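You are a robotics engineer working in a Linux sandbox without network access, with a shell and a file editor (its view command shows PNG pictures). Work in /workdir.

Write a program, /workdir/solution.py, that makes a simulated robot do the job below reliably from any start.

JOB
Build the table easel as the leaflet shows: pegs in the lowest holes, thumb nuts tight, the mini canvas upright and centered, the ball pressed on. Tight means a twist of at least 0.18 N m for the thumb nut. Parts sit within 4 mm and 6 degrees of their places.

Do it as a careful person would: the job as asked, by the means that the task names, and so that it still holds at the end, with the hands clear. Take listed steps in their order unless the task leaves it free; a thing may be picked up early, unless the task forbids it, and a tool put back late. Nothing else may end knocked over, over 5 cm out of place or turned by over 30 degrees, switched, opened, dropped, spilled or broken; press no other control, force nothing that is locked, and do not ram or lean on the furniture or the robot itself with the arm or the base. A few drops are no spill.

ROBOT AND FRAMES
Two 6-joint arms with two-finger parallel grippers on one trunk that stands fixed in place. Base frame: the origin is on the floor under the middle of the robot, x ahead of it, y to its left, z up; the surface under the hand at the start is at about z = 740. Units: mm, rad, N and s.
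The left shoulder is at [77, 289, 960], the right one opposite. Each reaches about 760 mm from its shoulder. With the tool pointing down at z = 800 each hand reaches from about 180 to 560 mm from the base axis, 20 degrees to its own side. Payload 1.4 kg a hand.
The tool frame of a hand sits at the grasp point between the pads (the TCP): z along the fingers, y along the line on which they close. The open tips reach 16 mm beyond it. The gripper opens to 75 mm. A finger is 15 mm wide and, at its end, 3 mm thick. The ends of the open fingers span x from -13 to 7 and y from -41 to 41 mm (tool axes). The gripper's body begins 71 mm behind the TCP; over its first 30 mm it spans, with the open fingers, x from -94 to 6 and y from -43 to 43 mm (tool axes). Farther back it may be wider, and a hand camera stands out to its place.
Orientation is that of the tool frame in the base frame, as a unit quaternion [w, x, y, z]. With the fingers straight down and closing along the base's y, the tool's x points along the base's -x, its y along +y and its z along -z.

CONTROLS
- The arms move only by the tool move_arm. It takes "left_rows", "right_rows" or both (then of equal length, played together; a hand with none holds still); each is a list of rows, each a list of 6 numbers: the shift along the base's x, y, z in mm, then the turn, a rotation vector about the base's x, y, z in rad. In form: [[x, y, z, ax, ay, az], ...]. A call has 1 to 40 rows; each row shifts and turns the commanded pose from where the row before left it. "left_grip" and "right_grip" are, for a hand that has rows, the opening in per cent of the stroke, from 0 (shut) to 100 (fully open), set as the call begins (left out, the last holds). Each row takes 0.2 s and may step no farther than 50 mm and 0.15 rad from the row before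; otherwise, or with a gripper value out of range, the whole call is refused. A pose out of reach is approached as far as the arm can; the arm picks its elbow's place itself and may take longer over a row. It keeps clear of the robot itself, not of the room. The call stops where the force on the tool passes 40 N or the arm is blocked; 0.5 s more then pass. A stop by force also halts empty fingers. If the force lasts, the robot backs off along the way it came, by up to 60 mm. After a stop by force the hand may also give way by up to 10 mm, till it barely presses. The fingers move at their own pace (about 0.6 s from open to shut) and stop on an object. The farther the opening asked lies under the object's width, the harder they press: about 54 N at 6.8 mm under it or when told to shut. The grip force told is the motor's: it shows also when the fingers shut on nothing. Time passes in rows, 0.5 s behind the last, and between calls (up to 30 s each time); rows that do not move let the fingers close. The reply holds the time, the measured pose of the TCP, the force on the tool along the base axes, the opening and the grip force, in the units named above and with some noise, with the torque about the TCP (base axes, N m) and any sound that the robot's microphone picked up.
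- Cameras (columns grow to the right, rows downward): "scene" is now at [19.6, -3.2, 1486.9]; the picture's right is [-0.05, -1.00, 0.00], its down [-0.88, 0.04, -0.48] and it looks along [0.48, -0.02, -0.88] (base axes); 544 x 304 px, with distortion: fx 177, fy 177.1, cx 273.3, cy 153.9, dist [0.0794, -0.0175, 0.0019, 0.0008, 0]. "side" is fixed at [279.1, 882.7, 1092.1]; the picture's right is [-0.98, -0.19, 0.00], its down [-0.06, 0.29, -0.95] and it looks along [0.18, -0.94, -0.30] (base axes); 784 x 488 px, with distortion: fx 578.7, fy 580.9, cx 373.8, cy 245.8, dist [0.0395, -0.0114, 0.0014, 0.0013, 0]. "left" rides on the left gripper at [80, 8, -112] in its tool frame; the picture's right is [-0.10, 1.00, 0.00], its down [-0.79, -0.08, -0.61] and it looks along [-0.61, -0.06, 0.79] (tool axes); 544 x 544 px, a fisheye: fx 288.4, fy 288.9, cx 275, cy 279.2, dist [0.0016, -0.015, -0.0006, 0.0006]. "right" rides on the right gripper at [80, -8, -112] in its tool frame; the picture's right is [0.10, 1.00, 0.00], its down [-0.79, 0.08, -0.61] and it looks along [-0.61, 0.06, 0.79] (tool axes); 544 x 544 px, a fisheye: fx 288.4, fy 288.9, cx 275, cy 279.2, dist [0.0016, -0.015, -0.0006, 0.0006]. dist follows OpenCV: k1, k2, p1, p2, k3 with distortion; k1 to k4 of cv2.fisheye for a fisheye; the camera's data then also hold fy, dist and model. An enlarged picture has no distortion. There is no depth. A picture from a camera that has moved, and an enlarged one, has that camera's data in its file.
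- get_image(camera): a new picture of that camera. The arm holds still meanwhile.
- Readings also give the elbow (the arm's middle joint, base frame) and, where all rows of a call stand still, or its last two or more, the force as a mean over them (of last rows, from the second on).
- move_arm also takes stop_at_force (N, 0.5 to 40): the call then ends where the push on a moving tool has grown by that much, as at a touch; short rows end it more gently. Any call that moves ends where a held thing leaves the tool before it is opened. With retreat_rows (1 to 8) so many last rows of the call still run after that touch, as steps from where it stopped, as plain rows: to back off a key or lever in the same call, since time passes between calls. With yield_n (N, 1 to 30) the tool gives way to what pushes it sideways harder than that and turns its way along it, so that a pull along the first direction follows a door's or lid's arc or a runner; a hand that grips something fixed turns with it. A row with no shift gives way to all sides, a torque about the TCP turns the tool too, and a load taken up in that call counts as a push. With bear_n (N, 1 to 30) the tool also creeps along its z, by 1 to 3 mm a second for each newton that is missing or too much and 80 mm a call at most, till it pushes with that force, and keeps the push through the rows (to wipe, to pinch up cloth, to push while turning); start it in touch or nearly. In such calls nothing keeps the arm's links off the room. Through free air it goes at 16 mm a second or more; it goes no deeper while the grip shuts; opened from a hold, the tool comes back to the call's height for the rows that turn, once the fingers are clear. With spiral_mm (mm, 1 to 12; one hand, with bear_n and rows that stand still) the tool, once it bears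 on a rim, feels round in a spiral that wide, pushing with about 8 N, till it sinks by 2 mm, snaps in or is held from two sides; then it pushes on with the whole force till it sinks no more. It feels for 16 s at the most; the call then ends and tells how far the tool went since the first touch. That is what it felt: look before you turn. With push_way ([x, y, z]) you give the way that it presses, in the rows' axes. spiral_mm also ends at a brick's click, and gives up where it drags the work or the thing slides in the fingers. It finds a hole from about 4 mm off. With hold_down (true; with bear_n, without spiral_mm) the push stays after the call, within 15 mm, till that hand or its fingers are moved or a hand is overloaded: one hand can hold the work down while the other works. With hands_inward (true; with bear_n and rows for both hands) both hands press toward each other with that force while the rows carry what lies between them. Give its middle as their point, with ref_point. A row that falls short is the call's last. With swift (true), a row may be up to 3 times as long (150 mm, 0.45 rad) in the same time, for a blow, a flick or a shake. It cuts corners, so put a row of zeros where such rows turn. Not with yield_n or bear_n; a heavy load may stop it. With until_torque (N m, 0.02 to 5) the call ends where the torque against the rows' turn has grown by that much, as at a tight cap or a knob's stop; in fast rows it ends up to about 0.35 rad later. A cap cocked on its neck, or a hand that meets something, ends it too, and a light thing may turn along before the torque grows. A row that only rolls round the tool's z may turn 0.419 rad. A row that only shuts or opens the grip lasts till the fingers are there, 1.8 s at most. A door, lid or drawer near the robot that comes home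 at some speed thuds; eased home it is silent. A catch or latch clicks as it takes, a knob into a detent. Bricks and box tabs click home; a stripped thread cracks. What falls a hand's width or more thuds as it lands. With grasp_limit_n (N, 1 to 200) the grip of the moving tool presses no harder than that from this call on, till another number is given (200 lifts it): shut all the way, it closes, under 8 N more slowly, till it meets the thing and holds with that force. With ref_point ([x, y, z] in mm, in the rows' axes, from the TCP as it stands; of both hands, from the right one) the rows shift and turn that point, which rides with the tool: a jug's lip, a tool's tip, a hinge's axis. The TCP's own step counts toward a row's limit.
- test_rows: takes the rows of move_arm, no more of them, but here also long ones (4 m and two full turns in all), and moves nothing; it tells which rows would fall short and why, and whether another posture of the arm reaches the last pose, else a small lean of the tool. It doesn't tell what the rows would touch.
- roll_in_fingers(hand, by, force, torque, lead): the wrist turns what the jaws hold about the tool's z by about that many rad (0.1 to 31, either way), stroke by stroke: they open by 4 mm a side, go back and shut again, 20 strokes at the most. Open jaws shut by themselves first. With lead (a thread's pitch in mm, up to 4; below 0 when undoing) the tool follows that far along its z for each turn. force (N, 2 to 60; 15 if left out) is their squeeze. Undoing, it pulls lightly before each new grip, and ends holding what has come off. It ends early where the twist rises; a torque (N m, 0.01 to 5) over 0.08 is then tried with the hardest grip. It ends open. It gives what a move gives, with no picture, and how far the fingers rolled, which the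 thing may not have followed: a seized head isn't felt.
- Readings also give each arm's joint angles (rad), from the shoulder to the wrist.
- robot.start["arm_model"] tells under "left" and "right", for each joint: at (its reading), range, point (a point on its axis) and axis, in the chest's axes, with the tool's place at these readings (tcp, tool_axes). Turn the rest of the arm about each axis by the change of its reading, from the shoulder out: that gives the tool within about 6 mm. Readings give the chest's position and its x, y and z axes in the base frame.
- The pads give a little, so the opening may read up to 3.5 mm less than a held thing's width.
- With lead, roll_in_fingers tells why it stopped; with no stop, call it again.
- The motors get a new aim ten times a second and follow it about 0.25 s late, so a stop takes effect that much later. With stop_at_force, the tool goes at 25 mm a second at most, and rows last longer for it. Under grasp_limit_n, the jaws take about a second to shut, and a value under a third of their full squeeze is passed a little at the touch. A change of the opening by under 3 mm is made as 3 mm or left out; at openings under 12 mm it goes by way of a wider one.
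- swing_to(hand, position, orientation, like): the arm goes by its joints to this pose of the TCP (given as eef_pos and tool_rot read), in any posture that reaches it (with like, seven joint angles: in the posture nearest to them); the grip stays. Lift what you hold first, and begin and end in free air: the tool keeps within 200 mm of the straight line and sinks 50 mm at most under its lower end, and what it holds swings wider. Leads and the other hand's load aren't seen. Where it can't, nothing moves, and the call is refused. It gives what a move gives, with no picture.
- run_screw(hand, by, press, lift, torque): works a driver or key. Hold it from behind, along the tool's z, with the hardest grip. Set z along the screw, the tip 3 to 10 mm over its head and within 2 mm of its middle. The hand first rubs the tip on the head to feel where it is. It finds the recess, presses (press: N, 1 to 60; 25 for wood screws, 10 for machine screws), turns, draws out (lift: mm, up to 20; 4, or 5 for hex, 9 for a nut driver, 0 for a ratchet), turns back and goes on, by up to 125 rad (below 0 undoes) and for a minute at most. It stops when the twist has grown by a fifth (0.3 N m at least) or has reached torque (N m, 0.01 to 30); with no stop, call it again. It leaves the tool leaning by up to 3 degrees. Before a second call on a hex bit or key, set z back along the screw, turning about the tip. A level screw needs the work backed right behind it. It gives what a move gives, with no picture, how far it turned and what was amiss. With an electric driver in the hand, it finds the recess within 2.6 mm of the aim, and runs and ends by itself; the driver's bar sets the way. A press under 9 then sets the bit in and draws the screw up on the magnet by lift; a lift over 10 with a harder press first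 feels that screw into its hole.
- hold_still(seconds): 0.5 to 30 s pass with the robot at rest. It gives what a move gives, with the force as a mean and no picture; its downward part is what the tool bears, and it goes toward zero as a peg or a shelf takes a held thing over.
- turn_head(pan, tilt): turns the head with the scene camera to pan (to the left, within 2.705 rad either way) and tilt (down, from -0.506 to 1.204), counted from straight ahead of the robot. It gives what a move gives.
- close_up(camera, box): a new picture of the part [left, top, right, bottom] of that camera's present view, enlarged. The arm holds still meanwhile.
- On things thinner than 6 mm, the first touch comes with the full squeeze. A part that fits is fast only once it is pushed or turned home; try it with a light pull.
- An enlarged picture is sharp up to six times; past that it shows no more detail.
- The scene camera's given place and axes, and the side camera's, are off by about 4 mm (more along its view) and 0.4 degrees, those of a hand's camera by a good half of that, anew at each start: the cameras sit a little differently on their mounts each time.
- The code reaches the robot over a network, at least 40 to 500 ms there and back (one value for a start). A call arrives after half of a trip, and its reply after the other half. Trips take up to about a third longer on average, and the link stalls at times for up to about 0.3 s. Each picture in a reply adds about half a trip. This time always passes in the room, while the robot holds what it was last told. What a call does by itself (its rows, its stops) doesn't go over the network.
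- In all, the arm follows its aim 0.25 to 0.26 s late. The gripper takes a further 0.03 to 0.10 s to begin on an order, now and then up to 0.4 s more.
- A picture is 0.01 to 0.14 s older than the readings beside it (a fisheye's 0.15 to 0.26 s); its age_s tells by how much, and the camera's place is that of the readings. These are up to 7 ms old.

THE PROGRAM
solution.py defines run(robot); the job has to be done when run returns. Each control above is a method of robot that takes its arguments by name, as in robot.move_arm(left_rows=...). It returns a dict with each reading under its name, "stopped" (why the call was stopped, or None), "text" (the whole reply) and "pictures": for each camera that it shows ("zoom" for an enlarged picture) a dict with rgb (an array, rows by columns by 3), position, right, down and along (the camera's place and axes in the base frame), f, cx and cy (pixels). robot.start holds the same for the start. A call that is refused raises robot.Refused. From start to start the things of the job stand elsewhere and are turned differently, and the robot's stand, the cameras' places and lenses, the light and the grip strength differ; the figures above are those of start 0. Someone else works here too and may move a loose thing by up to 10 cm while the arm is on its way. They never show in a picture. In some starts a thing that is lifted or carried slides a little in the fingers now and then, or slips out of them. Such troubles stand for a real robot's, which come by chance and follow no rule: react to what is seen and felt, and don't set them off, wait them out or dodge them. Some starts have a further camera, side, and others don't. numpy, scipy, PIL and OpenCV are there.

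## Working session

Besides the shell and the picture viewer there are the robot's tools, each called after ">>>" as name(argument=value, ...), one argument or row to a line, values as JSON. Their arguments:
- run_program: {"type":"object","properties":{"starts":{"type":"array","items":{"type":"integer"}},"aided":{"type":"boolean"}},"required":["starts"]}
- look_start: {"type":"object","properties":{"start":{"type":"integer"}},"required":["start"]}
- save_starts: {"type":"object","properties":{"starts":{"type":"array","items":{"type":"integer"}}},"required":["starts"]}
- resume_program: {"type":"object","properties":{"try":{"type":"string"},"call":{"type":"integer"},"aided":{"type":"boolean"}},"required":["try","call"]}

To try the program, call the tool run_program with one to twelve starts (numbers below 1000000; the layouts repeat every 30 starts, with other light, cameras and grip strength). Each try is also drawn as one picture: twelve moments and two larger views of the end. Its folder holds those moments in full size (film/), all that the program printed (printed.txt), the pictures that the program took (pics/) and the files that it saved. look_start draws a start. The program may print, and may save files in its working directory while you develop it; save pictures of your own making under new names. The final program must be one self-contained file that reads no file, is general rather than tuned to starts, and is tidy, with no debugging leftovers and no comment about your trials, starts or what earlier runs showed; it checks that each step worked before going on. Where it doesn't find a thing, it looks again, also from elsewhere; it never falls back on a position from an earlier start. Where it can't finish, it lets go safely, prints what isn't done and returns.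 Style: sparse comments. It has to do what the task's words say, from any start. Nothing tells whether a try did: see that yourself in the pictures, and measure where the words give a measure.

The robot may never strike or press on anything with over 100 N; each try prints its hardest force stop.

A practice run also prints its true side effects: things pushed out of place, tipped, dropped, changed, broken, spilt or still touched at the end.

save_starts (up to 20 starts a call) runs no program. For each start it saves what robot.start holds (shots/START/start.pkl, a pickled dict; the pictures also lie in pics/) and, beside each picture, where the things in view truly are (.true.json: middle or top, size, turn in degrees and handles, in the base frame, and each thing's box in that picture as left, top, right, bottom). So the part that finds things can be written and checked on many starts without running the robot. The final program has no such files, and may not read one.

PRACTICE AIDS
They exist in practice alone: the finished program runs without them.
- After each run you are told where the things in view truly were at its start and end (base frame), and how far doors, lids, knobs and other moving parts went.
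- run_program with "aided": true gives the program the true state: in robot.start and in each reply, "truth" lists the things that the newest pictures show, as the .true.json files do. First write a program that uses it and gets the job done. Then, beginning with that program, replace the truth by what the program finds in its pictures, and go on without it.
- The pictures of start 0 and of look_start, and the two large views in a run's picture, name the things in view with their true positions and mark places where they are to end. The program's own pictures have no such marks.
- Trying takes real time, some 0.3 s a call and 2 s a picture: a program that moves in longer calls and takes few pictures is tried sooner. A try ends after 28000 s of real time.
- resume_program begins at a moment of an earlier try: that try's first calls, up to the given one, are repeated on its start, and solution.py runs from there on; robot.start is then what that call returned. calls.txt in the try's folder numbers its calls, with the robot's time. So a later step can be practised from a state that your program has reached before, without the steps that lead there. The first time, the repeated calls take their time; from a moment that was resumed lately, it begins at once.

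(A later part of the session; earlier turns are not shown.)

```bash
cd /workdir && cat src/a_geom.py src/b_kin.py src/c_cam.py src/d_shape.py src/e_parts.py
```

```text
import math

import cv2
import numpy as np
from scipy import ndimage
from scipy.spatial import ConvexHull, cKDTree
from scipy.spatial.transform import Rotation

EX, EY, EZ = np.eye(3)
DEG = math.pi / 180
MM_DEG = np.array([1, 1, 1, DEG, DEG, DEG])
norm = np.linalg.norm


# ---------------------------------------------------------------- poses

def unit(v):
    v = np.asarray(v, float)
    return v / norm(v)


def rot(v):
    return cv2.Rodrigues(np.asarray(v, float).reshape(3, 1))[0]


def rotvec(R):
    return Rotation.from_matrix(R).as_rotvec()


def pose(p=(0, 0, 0), R=None):
    T = np.eye(4)
    T[:3, 3] = p
    if R is not None:
        T[:3, :3] = R
    return T


def shift(x=0.0, y=0.0, z=0.0):
    return pose((x, y, z))


def turn(axis, angle):
    return pose(R=rot(np.asarray(axis) * angle))


def inv(T):
    return pose(-T[:3, :3].T @ T[:3, 3], T[:3, :3].T)


def apply(T, pts):
    origin = T[:3, 3] if T.ndim == 2 else T[..., None, :3, 3]
    return np.asarray(pts, float) @ np.swapaxes(T[..., :3, :3], -1, -2) + origin


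def moved(T, d):
    T = np.array(T, float)
    T[..., :3, 3] += d
    return T


def frame(p, z, y):
    z = unit(z)
    x = unit(np.cross(y, z))
    return pose(p, np.column_stack([x, np.cross(z, x), z]))


def gap_between(A, B):
    """Shift and turn (base axes) that take pose A to pose B."""
    turned = B[..., :3, :3] @ np.swapaxes(A[..., :3, :3], -1, -2)
    return np.concatenate([B[..., :3, 3] - A[..., :3, 3], rotvec(turned)], -1)


def stepped(T, d):
    return pose(T[:3, 3] + d[:3], rot(d[3:]) @ T[:3, :3])


def line(A, B, n):
    d = gap_between(A, B)
    return np.array([stepped(A, d * i / n) for i in range(n + 1)])


def yaw_of(T):
    return math.atan2(T[1, 0], T[0, 0])


def wrap(a):
    return (a + math.pi) % (2 * math.pi) - math.pi


def from_reading(p, q):
    return pose(p, Rotation.from_quat([q[1], q[2], q[3], q[0]]).as_matrix())


# ---------------------------------------------------------------- arm kinematics

UPPER, FORE, FORE_BEND, WRIST, HAND, CRANK = 264.0, 252.24, 0.2402, 74.0, 166.4, 44.0
Q_LOW = np.array([-2.583, -1.535, 0.035, -1.535, 0.035, -2.059])
Q_HIGH = np.array([3.019, 2.059, 3.054, 1.535, 3.106, 2.059])
SIDE = {"left": 1.0, "right": -1.0}


def chain(hand, q):
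    """Joint points, joint axes and tool pose for six joint angles (or a stack of them)."""
    s = SIDE[hand]
    q = np.moveaxis(np.asarray(q, float), -1, 0)[..., None]
    out = np.cos(q[0]) * EX - s * np.sin(q[0]) * EY
    n = s * np.sin(q[0]) * EX + np.cos(q[0]) * EY

    def way(a):
        return np.sin(a) * out + np.cos(a) * EZ

    root = 0 * out + (60.0, 300.0 * s, 960.0)
    shoulder = root + 20 * out
    elbow = shoulder + UPPER * way(q[1])
    knuckle = elbow + FORE * way(q[1] + q[2] - FORE_BEND)
    pitch, tilt, roll = q[1] + q[2] + q[3], s * (q[4] - math.pi / 2), -s * q[5]
    d, a = way(pitch), way(pitch - math.pi / 2)
    wrist = knuckle + WRIST * d
    z, y0 = np.cos(tilt) * d + np.sin(tilt) * n, np.cos(tilt) * n - np.sin(tilt) * d
    x, y = np.sin(roll) * y0 - np.cos(roll) * a, np.cos(roll) * y0 + np.sin(roll) * a
    tool = np.zeros(out.shape[:-1] + (4, 4))
    tool[..., :3, :] = np.stack([x, y, z, wrist + HAND * z + CRANK * x], -1)
    tool[..., 3, 3] = 1
    points = np.stack([root, shoulder, elbow, knuckle, wrist, wrist], -2)
    return points, np.stack([0 * out - s * EZ, n, n, n, s * a, -s * z], -2), tool


def joints_for(hand, T, offset=0.0):
    """Elbow-up joint angles for a tool pose (or a stack), and the room (rad) left to the nearest limit."""
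    s = SIDE[hand]
    x, z = T[..., :3, 0], T[..., :3, 2]
    w = T[..., :3, 3] - HAND * z - CRANK * x - (60.0, 300.0 * s, 960.0)
    az = np.arctan2(w[..., 1], w[..., 0])

    def in_arm_plane(v):
        return (v[..., 0] * np.cos(az) + v[..., 1] * np.sin(az), v[..., 1] * np.cos(az) - v[..., 0] * np.sin(az),
                v[..., 2])

    (z_out, z_side, z_up), (x_out, x_side, x_up) = in_arm_plane(z), in_arm_plane(x)
    tilt, pitch = np.arcsin(np.clip(z_side, -1, 1)), np.arctan2(z_out, z_up) % (2 * math.pi)
    sin, cos = np.sin(pitch), np.cos(pitch)
    r, h = np.hypot(w[..., 0], w[..., 1]) - 20 - WRIST * sin, w[..., 2] - WRIST * cos
    span = np.hypot(r, h)
    bend = np.arccos(np.clip((span ** 2 - UPPER ** 2 - FORE ** 2) / (2 * UPPER * FORE), -1, 1))
    q2 = np.arctan2(r, h) - np.arctan2(FORE * np.sin(bend), UPPER + FORE * np.cos(bend))
    q3 = bend + FORE_BEND
    roll = np.arctan2(np.cos(tilt) * x_side - z_side * (sin * x_out + cos * x_up), cos * x_out - sin * x_up)
    q = np.stack([-s * az, q2, q3, pitch - q2 - q3, math.pi / 2 + s * tilt, -s * roll], -1)
    room = np.minimum(q - offset - Q_LOW, Q_HIGH - q + offset).min(-1)
    return q, np.minimum(room, (UPPER + FORE - span) / 100)


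# ---------------------------------------------------------------- cameras

class View:
    """One picture with its camera model; T is the camera's pose (right, down, along)."""

    def __init__(self, pic):
        self.rgb = np.asarray(pic["rgb"], np.uint8)
        self.smooth = self.rgb.astype(np.float32)
        self.h, self.w = self.rgb.shape[:2]
        u, _, vt = np.linalg.svd(np.column_stack([pic["right"], pic["down"], pic["along"]]))
        self.T = pose(pic["position"], u @ vt)
        self.f = np.array([pic["f"], pic.get("fy", pic["f"])], float)
        self.c = np.array([pic["cx"], pic["cy"]], float)
        self.dist = np.asarray(pic["dist"], float) if "dist" in pic else None
        self.fisheye = pic.get("model") == "fisheye"

    def _bend(self, t):
        k, t2 = self.dist, t * t
        return t * (1 + t2 * (k[0] + t2 * (k[1] + t2 * (k[2] + t2 * k[3]))))

    def _warp(self, n):
        k = self.dist
        x, y = n[..., 0], n[..., 1]
        r2 = np.minimum(x * x + y * y, 5.0)
        g = 1 + r2 * (k[0] + r2 * (k[1] + r2 * k[4]))
        return np.stack([x * g + 2 * k[2] * x * y + k[3] * (r2 + 2 * x * x),
                         y * g + k[2] * (r2 + 2 * y * y) + 2 * k[3] * x * y], -1)

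    def pixels(self, P):
        """Pixels of points given in the camera's own axes."""
        P = np.asarray(P, float)
        if self.fisheye:
            r = np.maximum(np.hypot(P[..., 0], P[..., 1]), 1e-9)
            n = P[..., :2] * (self._bend(np.minimum(np.arctan2(r, P[..., 2]), 1.8)) / r)[..., None]
        else:
            n = P[..., :2] / np.maximum(P[..., 2:], 1e-3)
            if self.dist is not None:
                n = self._warp(n)
        return n * self.f + self.c

    def project(self, P):
        return self.pixels(apply(inv(self.T), P))

    def rays(self, uv):
        """Unit rays in the camera's own axes."""
        n = (np.asarray(uv, float) - self.c) / self.f
        if self.fisheye:
            r = np.maximum(np.hypot(n[..., 0], n[..., 1]), 1e-9)
            t = r.copy()
            for _ in range(8):
                t += r - self._bend(t)
            return np.concatenate([n * (np.sin(t) / r)[..., None], np.cos(t)[..., None]], -1)
        m = n.copy()
        if self.dist is not None:
            for _ in range(15):
                m += n - self._warp(m)
        d = np.concatenate([m, np.ones_like(m[..., :1])], -1)
        return d / norm(d, axis=-1, keepdims=True)

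    def on_level(self, uv, z):
        d = self.rays(uv) @ self.T[:3, :3].T
        return self.T[:3, 3] + d * ((z - self.T[2, 3]) / np.minimum(d[..., 2:], -1e-3))

    def box_around(self, P, least=50):
        """A square part of the picture that holds points given in the camera's own axes."""
        uv = np.clip(self.pixels(P), 0, (self.w, self.h))
        half = min(max(least, (uv.max(0) - uv.min(0)).max() / 2), min(self.w, self.h) / 2)
        middle = np.clip((uv.max(0) + uv.min(0)) / 2, half, (self.w - half, self.h - half))
        return [int(v) for v in np.r_[middle - half, middle + half]]


# ---------------------------------------------------------------- shapes

GREY, WOOD, BROWN, RED, BRASS, BLUE, WHITE, STEEL, BLACK = range(9)
CHROMA = np.array([[0, 0], [.28, .12], [.23, .15], [.48, .5], [.4, .1], [-.42, -.12], [.02, .01], [0, 0], [0, 0]])
SHARP, ROUND, RIM, HIDDEN = range(4)


class Shape:
    """Convex solids with the edges that a camera can see on them."""

    def __init__(self, tint):
        self.tint = tint
        self.verts, self.planes = np.zeros((0, 3)), np.zeros((0, 4))
        self.first, self.tints, self.hulls = [], [], []
        self.edges, self.sides, self.kinds = [], [], []

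    def solid(self, pts, tint=None, T=np.eye(4), seen=True, smooth=0.7):
        pts = apply(T, pts)
        hull = ConvexHull(pts)
        eq, base = hull.equations, len(self.verts)
        for i, simplex in enumerate(hull.simplices):
            for k, j in enumerate(hull.neighbors[i]):
                cos = eq[i, :3] @ eq[j, :3]
                if j > i and cos < 0.99999 and seen:
                    self.edges.append(np.delete(simplex, k) + base)
                    self.sides.append([eq[i, :3], eq[j, :3]])
                    self.kinds.append(SHARP if cos < smooth else ROUND)
        self.first.append(len(self.planes))
        self.tints.append(self.tint if tint is None else tint)
        self.hulls.append(pts)
        self.planes = np.vstack([self.planes, np.unique(eq.round(5), axis=0)])
        self.verts = np.vstack([self.verts, pts])
        return self

    def box(self, xs, ys, zs, **kw):
        return self.solid([(x, y, z) for x in xs for y in ys for z in zs], **kw)

    def bar(self, levels, **kw):
        """Rectangular sections (half width, half depth, z) joined along z."""
        return self.solid([(sx * a, sy * b, z) for a, b, z in levels for sx in (-1, 1) for sy in (-1, 1)], **kw)

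    def lathe(self, levels, n=20, **kw):
        a = np.arange(n) * 2 * math.pi / n
        grow = 2 / (1 + math.cos(math.pi / n))
        return self.solid([(grow * r * math.cos(t), grow * r * math.sin(t), z) for r, z in levels for t in a], **kw)

    def rim(self, pts, T):
        """The mouth of a hole: a loop in the plane z = 0 of T, anticlockwise seen from +z."""
        base, n = len(self.verts), len(pts)
        pts = np.array([(x, y, 0.0) for x, y in pts])
        for i in range(n):
            inward = unit(np.cross(EZ, pts[(i + 1) % n] - pts[i]))
            self.edges.append(np.array([i, (i + 1) % n]) + base)
            self.sides.append([T[:3, 2], T[:3, :3] @ inward])
            self.kinds.append(RIM)
        self.verts = np.vstack([self.verts, apply(T, pts)])
        return self

    def slot(self, a, b, T):
        return self.rim([(-a, -b), (a, -b), (a, b), (-a, b)], T)

    def bore(self, r, T):
        return self.rim([(r * math.cos(t), r * math.sin(t)) for t in np.arange(16) * math.pi / 8], T)

    def done(self):
        self.edges = np.array(self.edges, int).reshape(-1, 2)
        self.sides = np.array(self.sides, float).reshape(-1, 2, 3)
        self.kinds, self.tints = np.array(self.kinds, int), np.array(self.tints, int)
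        self.low, self.high = self.verts.min(0), self.verts.max(0)
        self.centre = (self.low + self.high) / 2
        self.radius = norm(self.verts - self.centre, axis=1).max()
        return self

    def cast(self, origin, rays):
        """Distance, normal and tint where rays (own axes) first meet the shape."""
        n, d = self.planes[:, :3], self.planes[:, 3]
        den = rays @ n.T
        den[np.abs(den) < 1e-9] = 1e-9
        t = -(n @ origin + d) / den
        entry = np.where(den < 0, t, -np.inf)
        near = np.maximum.reduceat(entry, self.first, axis=1)
        far = np.minimum.reduceat(np.where(den > 0, t, np.inf), self.first, axis=1)
        near = np.where((near < far) & (near > 0), near, np.inf)
        which = near.argmin(1)
        dist = near[np.arange(len(rays)), which]
        face = np.abs(entry - np.where(np.isfinite(dist), dist, 0)[:, None]).argmin(1)
        return dist, n[face], self.tints[which]

    def distance(self, pts):
        """A lower bound of the points' distance from the shape, negative inside."""
        d = pts @ self.planes[:, :3].T + self.planes[:, 3]
        return np.maximum.reduceat(d, self.first, axis=1).min(1)

    def cloud(self, step):
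        """Points about `step` apart on the surface, corners first."""
        pts = [self.verts]
        for hull in self.hulls:
            for a, b, c in hull[ConvexHull(hull).simplices]:
                n = int(max(norm(a - b), norm(b - c), norm(c - a)) / step * 2) + 1
                u, v = (w[:, None] / n for w in np.triu_indices(n + 1))
                pts.append(a * u + b * (v - u) + c * (1 - v))
        pts = np.vstack(pts)
        pts = pts[self.distance(pts) > -0.1]
        tree, keep = cKDTree(pts), np.ones(len(pts), bool)
        for i in range(len(pts)):
            if keep[i]:
                keep[tree.query_ball_point(pts[i], 0.7 * step)] = False
                keep[i] = True
        return pts[keep]


# ---------------------------------------------------------------- the kit and the gripper

TABLE = 740.0
BEAM = shift(0, -22.67, 45) @ turn(EX, -10 * DEG)
SOCKET_X, SOCKET_DEPTH = 65.0, 24.0
LEDGE_HOLES, CLAMP_HOLE = 13.7, 13.0


def eased_box(xs, ys, zs, c=0.8):
    corners = np.array([(x, y, z) for x in xs for y in ys for z in zs], float)
    return [p - np.sign(p - corners.mean(0)) * c * (1 - e) for p in corners for e in np.eye(3)]


def kit_shapes():
    base = Shape(WOOD).box((-105, 105), (-17, 17), (-30, 0), T=BEAM).slot(11.25, 6.25, BEAM)
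    base.solid(eased_box((-83.3, 83.3), (57.7, 79.4), (5.5, 18.5)), smooth=0.5)
    ledge = Shape(WOOD).box((-110, 110), (-0.8, 28), (0, 20)).box((-110, 110), (-28, -0.8), (0, 12))
    ledge.box((-110, 110), (-28, -22), (12, 19.6)).slot(11.9, 6.85, shift(0, LEDGE_HOLES, 20))
    rail = Shape(WOOD).box((-85, 85), (-14.5, 14.5), (0, 16)).slot(11.85, 6.7, shift(0, 0, 16))
    clamp = Shape(WOOD).box((-25, 25), (-29, 29), (7, 27)).slot(11.7, 6.6, shift(0, CLAMP_HOLE, 27))
    upright = Shape(WOOD).bar([(6.5, 6.5, 0), (8, 8, 3.1), (8, 8, 145), (6.8, 6.8, 148.4)], smooth=0.8)
    upright.lathe([(2.8, 148.4), (2.8, 176)], n=12, tint=STEEL)
    holder = Shape(BLUE).box((-110, 110), (-10, 10), (0, 6), seen=False)
    for k in (-1, 1):
        base.solid(eased_box((k * 83.3, k * 105), (-87.4, 87.4), (3.8, 20.6)), smooth=0.5)
        base.slot(8.25, 8.25, BEAM @ shift(k * SOCKET_X))
        ledge.slot(8.8, 8.8, shift(k * SOCKET_X, LEDGE_HOLES, 20))
        rail.slot(3.7, 3.7, shift(k * SOCKET_X, 0, 16))
        clamp.box((-25, 25), (k * 23.2, k * 29), (0, 7))
        holder.box((-110, 110), (k * 10, k * 35), (0, 30))
        for z in (42, 62, 82):
            upright.bore(3, shift(0, k * 8, z) @ turn(EX, -k * math.pi / 2))
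    mast = Shape(BROWN).bar([(8.1, 3.5, 0), (11, 6, 7), (11, 6, 245.8), (9.4, 4.4, 247.5)], smooth=0.8)
    mast.lathe([(3.9, 247.5), (3.9, 256)], n=16)
    peg = Shape(RED).lathe([(7, 0), (7, 13.2)]).lathe([(2.75, 13.2), (2.75, 35), (1.7, 38)], n=16)
    nut = Shape(BRASS).lathe([(12.7, 4.2), (12.7, 13.3), (12, 14)], n=24, smooth=0.8)
    nut.lathe([(7.7, 0), (7.7, 4.2)]).bore(3.2, shift(0, 0, 14))
    ball = Shape(RED).lathe([(13 * math.cos(a), 10 + 13 * math.sin(a)) for a in np.linspace(-0.87, 1.5, 12)], n=24)
    canvas = Shape(WHITE).box((-100, 100), (-8.9, 9), (0, 150))
    canvas.box((-100, 100), (-9, -8.9), (0, 150), tint=BLUE, seen=False)
    block = Shape(BLUE).box((-40, 40), (-20, 20), (0, 30))
    shapes = dict(base=base, upright=upright, peg=peg, ledge=ledge, rail=rail, nut=nut, mast=mast, canvas=canvas,
                  clamp=clamp, ball=ball, holder=holder, block=block)
    return {name: s.done() for name, s in shapes.items()}


def finger_shape(gap, sides=(-1, 1), end=3):
    sections = [(15.95, -6, 0.3, 3.3), (-8.9, -25.4, 0.4, 7.55), (-41.5, -57.6, 3.4, 21.3), (-57, -98, 3.4, 24)]
    s = Shape(BLACK)
    for k in sides:
        for i in range(end):
            s.solid([(x, k * (gap / 2 + y), z) for z, rear, inner, outer in sections[i:i + 2]
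                     for x in (rear, 5.7) for y in (inner, outer)], smooth=-1, seen=i < 2)
    return s.done()


def hand_cloud():
    """Balls that cover the gripper: centres, their shift per mm of opening, and radii."""
    body = Shape(BLACK).box((-90, 2), (-40, 40), (-83, -62)).box((-87, -77), (-7, 7), (-105, -83))
    body.lathe([(25, -185), (25, -83)], T=shift(-44)).box((-20, 80), (-5, 5), (-123, -121))
    body.box((79, 95), (-14, 14), (-126, -108))
    pieces = [(body.done().cloud(14), 0, 7)]
    for k in (-1, 1):
        whole = finger_shape(0, [k]).cloud(12)
        pieces += [(finger_shape(0, [k], 1).cloud(6), k, 0), (whole[whole[:, 2] < -12], k, 1.5)]
    return (np.vstack([p for p, _, _ in pieces]), np.concatenate([np.full(len(p), k / 2) for p, k, _ in pieces]),
            np.concatenate([np.full(len(p), float(r)) for p, _, r in pieces]))


SHAPES = kit_shapes()
CLOUDS = {name: s.cloud(max(7.0, s.radius / 9)) for name, s in SHAPES.items()}
HAND_POINTS, HAND_SLIDE, HAND_RADII = hand_cloud()
```

```bash
cd /workdir && cat src/f_fit.py src/g_arm.py
```

```text
# ---------------------------------------------------------------- fitting shapes to pictures

class Node:
    """A frame hung on a parent. play (6 x k) spans its uncertain shift and turn about `pivot`, in its own axes."""

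    def __init__(self, T, parent=None, shape=None, play=None, pivot=None):
        self.T, self.parent, self.shape = np.array(T, float), parent, shape
        self.loosen(play, pivot)

    def loosen(self, play=None, pivot=None):
        play = np.zeros(6) if play is None else np.asarray(play, float)
        if play.ndim == 1:
            play = np.diag(play * MM_DEG)[:, play > 0]
        self.play, self.pivot = play, np.zeros(3) if pivot is None else np.asarray(pivot, float)
        self.x = np.zeros(play.shape[1])
        return self

    def local(self):
        if not self.x.size:
            return self.T
        d = self.play @ self.x
        R = rot(d[3:])
        return self.T @ pose(d[:3] + self.pivot - R @ self.pivot, R)

    def world(self):
        return self.local() if self.parent is None else self.parent.world() @ self.local()

    def ancestry(self):
        return [self] + ([] if self.parent is None else self.parent.ancestry())

    def put(self, T, parent=None, play=None):
        self.T, self.parent = np.array(T, float), parent
        return self.loosen(play, None if self.shape is None else self.shape.centre)


def first_hit(bodies, C, rays):
    """What rays from the camera C meet first: distance, normal (camera axes) and tint."""
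    dist, normal, tint = np.full(len(rays), np.inf), np.zeros((len(rays), 3)), np.full(len(rays), GREY)
    for body in bodies:
        M = inv(body.world()) @ C
        own = rays @ M[:3, :3].T
        to = body.shape.centre - M[:3, 3]
        k = np.flatnonzero(to @ to - np.maximum(own @ to, 0) ** 2 < body.shape.radius ** 2)
        if k.size:
            d, n, t = body.shape.cast(M[:3, 3], own[k])
            closer = d < dist[k]
            k = k[closer]
            dist[k], normal[k], tint[k] = d[closer], n[closer] @ M[:3, :3], t[closer]
    return dist, normal, tint


class Trace:
    """Points on the visible edges of one body in one view, and the picture's edges near each of them."""

    def __init__(self, view, body, bodies, reach, most=420):
        self.view, self.body = view, body
        shape, C = body.shape, view.node.world()
        M = inv(C) @ body.world()
        a, b = shape.verts[shape.edges[:, 0]], shape.verts[shape.edges[:, 1]]
        to_eye = inv(M)[:3, 3] - (a + b) / 2
        to_eye /= norm(to_eye, axis=1, keepdims=True)
        facing = np.einsum("ijk,ik->ij", shape.sides, to_eye)
        fronts = (facing > 0).sum(1)
        live = np.where(shape.kinds == RIM, facing[:, 0] > 0.15, np.where(shape.kinds == SHARP, fronts > 0, fronts == 1))
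        e = np.flatnonzero(live)
        steps = np.maximum(1, (norm(b[e] - a[e], axis=1) / 0.5).astype(int))
        part = (np.arange(steps.sum()) - np.repeat(np.cumsum(steps) - steps, steps) + 0.5) / np.repeat(steps, steps)
        e, steps = np.repeat(e, steps), np.repeat(steps, steps)
        P = a[e] + (b[e] - a[e]) * part[:, None]
        Pc = apply(M, P)
        uv = view.pixels(Pc)
        along = view.pixels(apply(M, P + (b[e] - a[e]) / steps[:, None])) - uv
        length = norm(along, axis=1)
        ok = (Pc[:, 2] > 0.35 * norm(Pc, axis=1)) & (uv > 4).all(1) & (uv < (view.w - 5, view.h - 5)).all(1)
        run = np.cumsum(length * ok)
        self.pace = max(2.5, run[-1] / most) if run.size else 2.5
        k = np.flatnonzero(np.diff(np.floor(run / self.pace), prepend=0) > 0)
        e, P, Pc, uv, part = e[k], P[k], Pc[k], uv[k], part[k]
        along = along[k] / length[k, None]
        across = along[:, ::-1] * (-1, 1)

        depth = norm(Pc, axis=1)
        rays = np.vstack([Pc / depth[:, None], view.rays(uv - 1.2 * across), view.rays(uv + 1.2 * across)])
        dist, normal, tint = (v.reshape(3, len(P), *v.shape[1:]) for v in first_hit(bodies, C, rays))
        rim = shape.kinds[e] == RIM
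        self.colour = CHROMA[tint[2]] - CHROMA[tint[1]]
        self.shade = (tint[1] == BLACK) * 1.0 - (tint[2] == BLACK)
        inward = view.pixels(apply(M, P + 0.1 * shape.sides[e, 1])) - uv
        self.shade[rim] = -np.sign((inward * across).sum(1))[rim]
        self.colour[rim] = 0
        crease = (normal[1] * normal[2]).sum(1) < 0.85
        step = np.abs(np.minimum(dist[1], 1e4) - np.minimum(dist[2], 1e4)) > 6 + 8 * depth / view.f[0]
        self.worth = np.where(rim | (tint[1] != tint[2]), 1.0, np.where(crease, 0.6, 0.3 * step))
        clear = (dist[0] > depth - 0.8) & (np.minimum(dist[1], dist[2]) > depth - 3 - 10 * depth / view.f[0])
        k = np.flatnonzero(clear & (self.worth > 0))
        self.edge, self.part, self.P, self.uv, self.across = e[k], part[k], P[k], uv[k], across[k]
        self.colour, self.shade, self.worth = self.colour[k], self.shade[k], self.worth[k]
        self.scale = view.f[0] / depth[k]
        self.at, self.score = np.zeros((len(k), 5)), np.zeros((len(k), 5))
        if k.size:
            self._search(along[k], reach)

    def _search(self, along, reach):
        s = np.arange(-2 * int(reach + 4), 2 * int(reach + 4) + 1) * 0.5
        path = self.uv[:, None] + s[None, :, None] * self.across[:, None]
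        rgb = sum(cv2.remap(self.view.smooth, (path + t * along[:, None]).astype(np.float32), None, cv2.INTER_LINEAR,
                            borderMode=cv2.BORDER_REPLICATE) for t in (-1.3, 0, 1.3)) / 3
        slope = norm(ndimage.gaussian_filter1d(rgb, 1.5, axis=1, order=1), axis=2)
        total = rgb.sum(2) + 24
        chroma = np.stack([rgb[..., 0] - rgb[..., 2], rgb[..., 0] - rgb[..., 1]], -1) / total[..., None]
        d_light = np.log(np.roll(total, -3, 1) / np.roll(total, 3, 1))
        d_chroma = np.roll(chroma, -4, 1) - np.roll(chroma, 4, 1)
        size = (self.colour ** 2).sum(1)[:, None]
        match = (d_chroma * self.colour[:, None]).sum(2) / np.maximum(size, 1e-6)
        plain = np.where(self.shade[:, None] == 0, np.abs(d_light) / 0.2, d_light * self.shade[:, None] / 0.3)
        plain = np.clip(plain, 0, 1)
        score = np.where(size > 0.02, np.clip(2.0 * match, 0, 1) * 0.85 + 0.15 * plain * (match > -0.1), 0.8 * plain)
        left, right = np.roll(slope, 1, 1), np.roll(slope, -1, 1)
        peak = (slope > left) & (slope >= right) & (slope > 0.7) & (np.abs(s) <= reach)
        score = score * peak * np.sqrt(slope / ndimage.maximum_filter1d(slope + 1e-6, 9, axis=1))
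        best = np.argsort(-score * (1 - 0.3 * np.abs(s) / reach), axis=1)[:, :5]
        fine = s + 0.25 * (left - right) / np.minimum(left - 2 * slope + right, -1e-6)
        self.at, self.score = np.take_along_axis(fine, best, 1), np.take_along_axis(score, best, 1)

    def offsets(self):
        M = inv(self.view.node.world()) @ self.body.world()
        return ((self.view.pixels(apply(M, self.P)) - self.uv) * self.across).sum(1)


class Fit:
    """Moves the loose nodes until the targets' edges lie on the edges in the views."""

    def __init__(self, views, targets, others=(), reach=6.0, rounds=3):
        bodies = list(targets) + [b for b in others if b not in targets]
        chained = [n for b in list(targets) + [v.node for v in views] for n in b.ancestry()]
        self.nodes = [n for n in dict.fromkeys(chained) if n.x.size]
        self.cuts = np.cumsum([0] + [n.x.size for n in self.nodes])
        self.cov = np.eye(self.cuts[-1])
        for i in range(rounds):
            self.traces = []
            for v in views:
                for b in targets:
                    far = norm(apply(b.world(), b.shape.centre) - v.node.world()[:3, 3])
                    span = float(np.clip(reach * 0.35 ** i * v.f[0] / far, 3, 60))
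                    t = Trace(v, b, bodies, span)
                    t.span = span
                    self.traces.append(t)
            self._solve(i == 0)

    def _put(self, x):
        for n, a, b in zip(self.nodes, self.cuts, self.cuts[1:]):
            n.x = x[a:b].copy()

    def _solve(self, wide):
        def stack(f):
            return np.concatenate([f(t) for t in self.traces])

        x0 = np.concatenate([np.zeros(0)] + [n.x for n in self.nodes])
        at, score, worth = stack(lambda t: t.at), stack(lambda t: t.score), stack(lambda t: t.worth)
        span = stack(lambda t: np.full(len(t.P), t.span))
        floor = stack(lambda t: np.maximum(0.6, 0.14 * t.scale))
        weight = worth * stack(lambda t: np.minimum(1.0, t.pace / t.scale / 3) * 0.5)
        J = np.zeros((len(at), len(x0)))
        for i in range(len(x0)):
            self._put(x0 + 1e-3 * np.eye(len(x0))[i])
            J[:, i] = stack(Trace.offsets) * 1e3

        def agreement(d, sigma):
            r = at - (J @ d)[:, None]
            return r, score * np.exp(-0.5 * (r / sigma[:, None]) ** 2)

        def settle(d, spreads):
            H = np.eye(len(x0))
            for spread in spreads:
                sigma = np.maximum(span * spread, floor)
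                r, p = agreement(d, sigma)
                p = p / (p.sum(1, keepdims=True) + 0.15) * (weight / sigma ** 2)[:, None]
                H = (J.T * p.sum(1)) @ J + np.eye(len(x0))
                d = d + np.linalg.solve(H, J.T @ (p * r).sum(1) - x0 - d)
            merit = 2 * weight @ agreement(d, 1.5 * floor)[1].max(1, initial=0) - 0.5 * (x0 + d) @ (x0 + d)
            return merit, d, H

        tries = [settle(np.zeros(len(x0)), np.geomspace(top, 0.02, 14)) for top in (0.6, 0.3, 0.12)]
        if wide and len(at) and len(x0):
            rng = np.random.default_rng(0)
            seeds = rng.normal(size=(200, len(x0))) * rng.uniform(0.3, 1.5, (200, 1))
            seeds /= np.maximum(1, np.sqrt(((seeds @ J.T / span) ** 2).mean(1)) / 0.6)[:, None]
            rank = [weight @ agreement(d, np.maximum(0.15 * span, floor))[1].max(1) for d in seeds]
            tries += [settle(seeds[i], np.geomspace(0.2, 0.02, 12)) for i in np.argsort(rank)[-8:]]
        self.merit, d, H = max(tries, key=lambda t: t[0])
        self._put(x0 + d)
        self.cov = np.linalg.inv(H)
        hit, i = agreement(d, 1.8 * floor)[1].max(1, initial=0), 0
        for t in self.traces:
            t.hit, i = hit[i:i + len(t.P)], i + len(t.P)

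    def quality(self, body, rims=False):
        """The share of a body's expected edges that were found (or of its holes' rims)."""
        found = expected = 0.0
        for t in self.traces:
            if t.body is body:
                w = t.worth ** 2 * t.pace * (body.shape.kinds[t.edge] == RIM if rims else 1)
                found, expected = found + w @ np.minimum(t.hit / 0.6, 1), expected + w.sum()
        return found / (expected + 8)

    def own_cov(self, node):
        a = self.cuts[self.nodes.index(node)]
        return self.cov[a:a + node.x.size, a:a + node.x.size]

    def keep(self, node):
        """Makes the fitted pose, and what is left of its uncertainty, the node's new starting point."""
        play = node.play @ np.linalg.cholesky(self.own_cov(node))
        node.T = node.local()
        node.loosen(play, node.pivot)

    def spread(self, f):
        """The covariance of a vector function of the nodes' poses."""
        x0 = np.concatenate([np.zeros(0)] + [n.x for n in self.nodes])
        f0, G = f(), []
        for i in range(len(x0)):
            self._put(x0 + 1e-3 * np.eye(len(x0))[i])
            G.append((f() - f0) * 1e3)
        self._put(x0)
        G = np.array(G).reshape(len(x0), len(f0))
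        return G.T @ self.cov @ G


# ---------------------------------------------------------------- an arm and the errors of its readings

# Shift and turn of the arm's foot and of its tool, joint offsets, and joint sag per N m.
ERROR_MEAN = np.r_[np.zeros(18), np.array([0, 0.03, 0.02, 0.33, 1.1, 0]) * DEG]
ERROR_SPREAD = np.r_[(12, 6, 6, 1, 1.5, 1.5) * MM_DEG, (1.3, 1.3, 1.3, 0.3, 0.3, 1) * MM_DEG,
                     np.array([1.3, 1, 0.7, 4.5, 1.3, 1.3, 0, 0.03, 0.04, 0.12, 0.25, 0]) * DEG]
SCATTER = np.diag(((0.6, 0.6, 0.6, 0.12, 0.12, 0.15) * MM_DEG) ** 2)
BACKLASH = 0.11 * DEG
LINK_WEIGHTS = np.array([14.4, 9.6, 4.6, 3.9, 6.9])
PARKED = np.array([-0.7, 0, 1.5, 1.4, 1.57, 0])
STILL = [0.0] * 6
OCTAHEDRON = np.vstack([np.eye(3), -np.eye(3)])


def weight_torques(hand, q):
    P, A, T = chain(hand, q)
    centres = np.concatenate([(P[..., 1:4, :] + P[..., 2:5, :]) / 2, P[..., 4:5, :], apply(T, [(-40, 0, -80)])], -2)
    carried = np.triu(np.ones((6, 5)), -1) * LINK_WEIGHTS
    lever = (carried @ centres - carried.sum(1)[:, None] * P) / 1000
    return lever[..., 0] * A[..., 1] - lever[..., 1] * A[..., 0]


class Arm:
    """Moves one arm in true coordinates; its error model is learnt from what its camera sees."""

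    def __init__(self, robot, hand):
        self.robot, self.hand = robot, hand
        self.x, self.cov, self.sightings = np.zeros(24), np.eye(24), []
        self.foot, self.tip, self.offset, self.sag = self._unpack(self.x)
        self.bias, self.bias_at, self.slack, self.q_read = np.zeros(6), np.zeros(6), 0.0, None
        self.tool, self.held = Node(np.eye(4)), None
        self.fingers = Node(np.eye(4), self.tool)
        self.take(robot.start)
        self.aim, self.aim_votes = self.read, 5
        self.full_view = View(robot.start["pictures"][hand])
        self.told_mount = inv(self.read) @ self.full_view.T
        self.lens = self.full_view.node = Node(self.told_mount, self.tool, play=[1.5, 1.5, 2.5, 0.25, 0.25, 0.25])

    def _unpack(self, x):
        p, root = ERROR_MEAN + ERROR_SPREAD * x, shift(60, 300 * SIDE[self.hand], 960)
        return root @ pose(p[:3], rot(p[3:6])) @ inv(root), pose(p[6:9], rot(p[9:12])), p[12:18], p[18:]

    def model(self, q_read, x):
        foot, tip, offset, sag = self._unpack(x)
        return foot @ chain(self.hand, q_read + offset + sag * weight_torques(self.hand, q_read))[2] @ tip

    def slopes(self, q_read):
        T = self.model(q_read, self.x)
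        return np.stack([gap_between(T, self.model(q_read, self.x + 1e-3 * e)) * 1e3 for e in np.eye(24)], -1)

    def links(self, q):
        P, A, T = chain(self.hand, q)
        return apply(self.foot, P), A @ self.foot[:3, :3].T, self.foot @ T @ self.tip

    def joints(self, T):
        """True joint angles for true tool poses, and the room left to the limits."""
        return joints_for(self.hand, inv(self.foot) @ T @ inv(self.tip), self.offset)

    def _bias(self, q):
        return self.bias * math.exp(-((q - self.bias_at) ** 2).sum() / 0.5)

    def _locate(self):
        self.q = self.q_read + self.offset + self.sag * weight_torques(self.hand, self.q_read)
        self.q[0] += self.slack
        self.T = stepped(self.links(self.q)[2], self._bias(self.q))
        self.tool.put(self.T)

    def _read_at(self, T):
        q = joints_for(self.hand, T)[0]
        if self.q_read is not None:
            self.slack = float(np.clip(self.slack - (q[0] - self.q_read[0]), -BACKLASH, BACKLASH))
        self.read, self.q_read = T, q
        self._locate()

    def take(self, reply):
        self._read_at(from_reading(reply[self.hand + "_eef_pos"], reply[self.hand + "_tool_rot"]))
        self.gap, self.stopped = reply[self.hand + "_finger_gap"], reply["stopped"]
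        self.force = np.array(reply.get(self.hand + "_mean force", reply[self.hand + "_wrist_force"]))
        self.fingers.shape = finger_shape(self.gap)
        return reply

    def snap(self, points=None):
        """A picture from the hand, enlarged around the given points; the tool is left loose for fitting."""
        if points is None:
            view = View(self.robot.get_image(camera=self.hand)["pictures"][self.hand])
        else:
            box = self.full_view.box_around(apply(inv(self.lens.world()), points))
            view = View(self.robot.close_up(camera=self.hand, box=box)["pictures"]["zoom"])
        self._read_at(view.T @ inv(self.told_mount))
        view.node = self.lens
        self.loosen()
        return view

    def loosen(self):
        J, own = self.slopes(self._q_taut()), np.kron(np.eye(2), self.T[:3, :3].T)
        self.tool.put(self.T, play=own @ np.linalg.cholesky(J @ self.cov @ J.T + 2 * SCATTER))

    def _q_taut(self):
        return self.q_read + self.slack * np.eye(6)[0]

    def learn(self, fit, lasting=True):
        """Takes over the tool pose found by a fit, and refines the error model with it."""
        T, tool = self.tool.world(), self.tool
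        if lasting:
            inverse = np.linalg.inv(fit.own_cov(tool))
            spread = np.linalg.inv(inverse - 0.98 * np.eye(6))
            play = np.kron(np.eye(2), tool.T[:3, :3]) @ tool.play
            weight = np.linalg.inv(np.linalg.cholesky(play @ spread @ play.T + SCATTER))
            self.sightings.append((self._q_taut(), stepped(tool.T, play @ spread @ inverse @ tool.x), weight))
            self._refit()
        self.bias = np.zeros(6)
        self._locate()
        self.bias, self.bias_at = gap_between(self.T, T), self.q
        self._locate()

    def _refit(self):
        q, seen, weight = (np.array(v) for v in zip(*self.sightings))
        for _ in range(3):
            r = (weight @ gap_between(self.model(q, self.x), seen)[..., None])[..., 0]
            trust = 1 / np.sqrt(1 + (r ** 2).sum(1) / 30)
            trust[-1] = max(trust[-1], len(q) < 4)
            J, r = (weight @ self.slopes(q) * trust[:, None, None]).reshape(-1, 24), (r * trust[:, None]).ravel()
            self.cov = np.linalg.inv(J.T @ J + np.eye(24))
            self.x = self.x + self.cov @ (J.T @ r - self.x)
        self.foot, self.tip, self.offset, self.sag = self._unpack(self.x)

    def _rows(self, qs):
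        q_read = qs - self.offset - self.sag * weight_torques(self.hand, qs - self.offset)
        slack, last = self.slack, self.q[0]
        for q, row in zip(qs, q_read):
            slack, last = float(np.clip(slack - 2 * (q[0] - last), -BACKLASH, BACKLASH)), q[0]
            row[0] -= slack
        poses = np.concatenate([self.aim[None], chain(self.hand, q_read)[2]])
        rows = []
        for d in gap_between(poses[:-1], poses[1:]):
            n = int(max(norm(d[:3]) / 45, norm(d[3:]) / 0.14)) + 1
            rows += [list(d / n)] * n
        return rows

    def play(self, rows, gap=None, touching=False, **options):
        """Runs rows and keeps track of the commanded pose, which a stop leaves unknown."""
        if gap is not None:
            options[self.hand + "_grip"] = float(np.clip(gap / 0.75, 0, 100))
        for i in range(0, len(rows), 40):
            reply = self.take(self.robot.move_arm(**{self.hand + "_rows": rows[i:i + 40]}, **options))
            if self.stopped or "bear_n" in options:
                self.lose_aim()
                return reply
            for row in rows[i:i + 40]:
                self.aim = stepped(self.aim, np.array(row))
        if not touching and np.any(rows):
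            self.aim_votes = min(self.aim_votes + 1, 12)
            self.aim = stepped(self.aim, gap_between(self.aim, self.read) / self.aim_votes)
        return reply

    def lose_aim(self):
        self.aim, self.aim_votes = self.read, 0

    def follow(self, corners, gap=None):
        qs, last = [], self.q
        for q in corners:
            n = int(np.abs(q - last).max() / 0.07) + 2
            ease = np.linspace(0, 1, n + 1)[1:]
            qs += [last + (q - last) * (0.5 * t + 0.5 * t * t * (3 - 2 * t)) for t in ease] + [q]
            last = q
        return self.play(self._rows(np.array(qs)) + [STILL], gap)

    def slide(self, T, step=12.0, rest=2, **options):
        """A straight move to the true pose T."""
        d = gap_between(self.T, T)
        poses = line(self.T, T, int(max(norm(d[:3]), 300 * norm(d[3:])) / step) + 1)[1:]
        poses = np.array([stepped(P, -self._bias(q)) for P, q in zip(poses, self.joints(poses)[0])])
        return self.play(self._rows(self.joints(poses)[0]) + [STILL] * rest, **options)

    def set_gap(self, gap, **options):
        return self.play([STILL] * 4, gap, **options)
```

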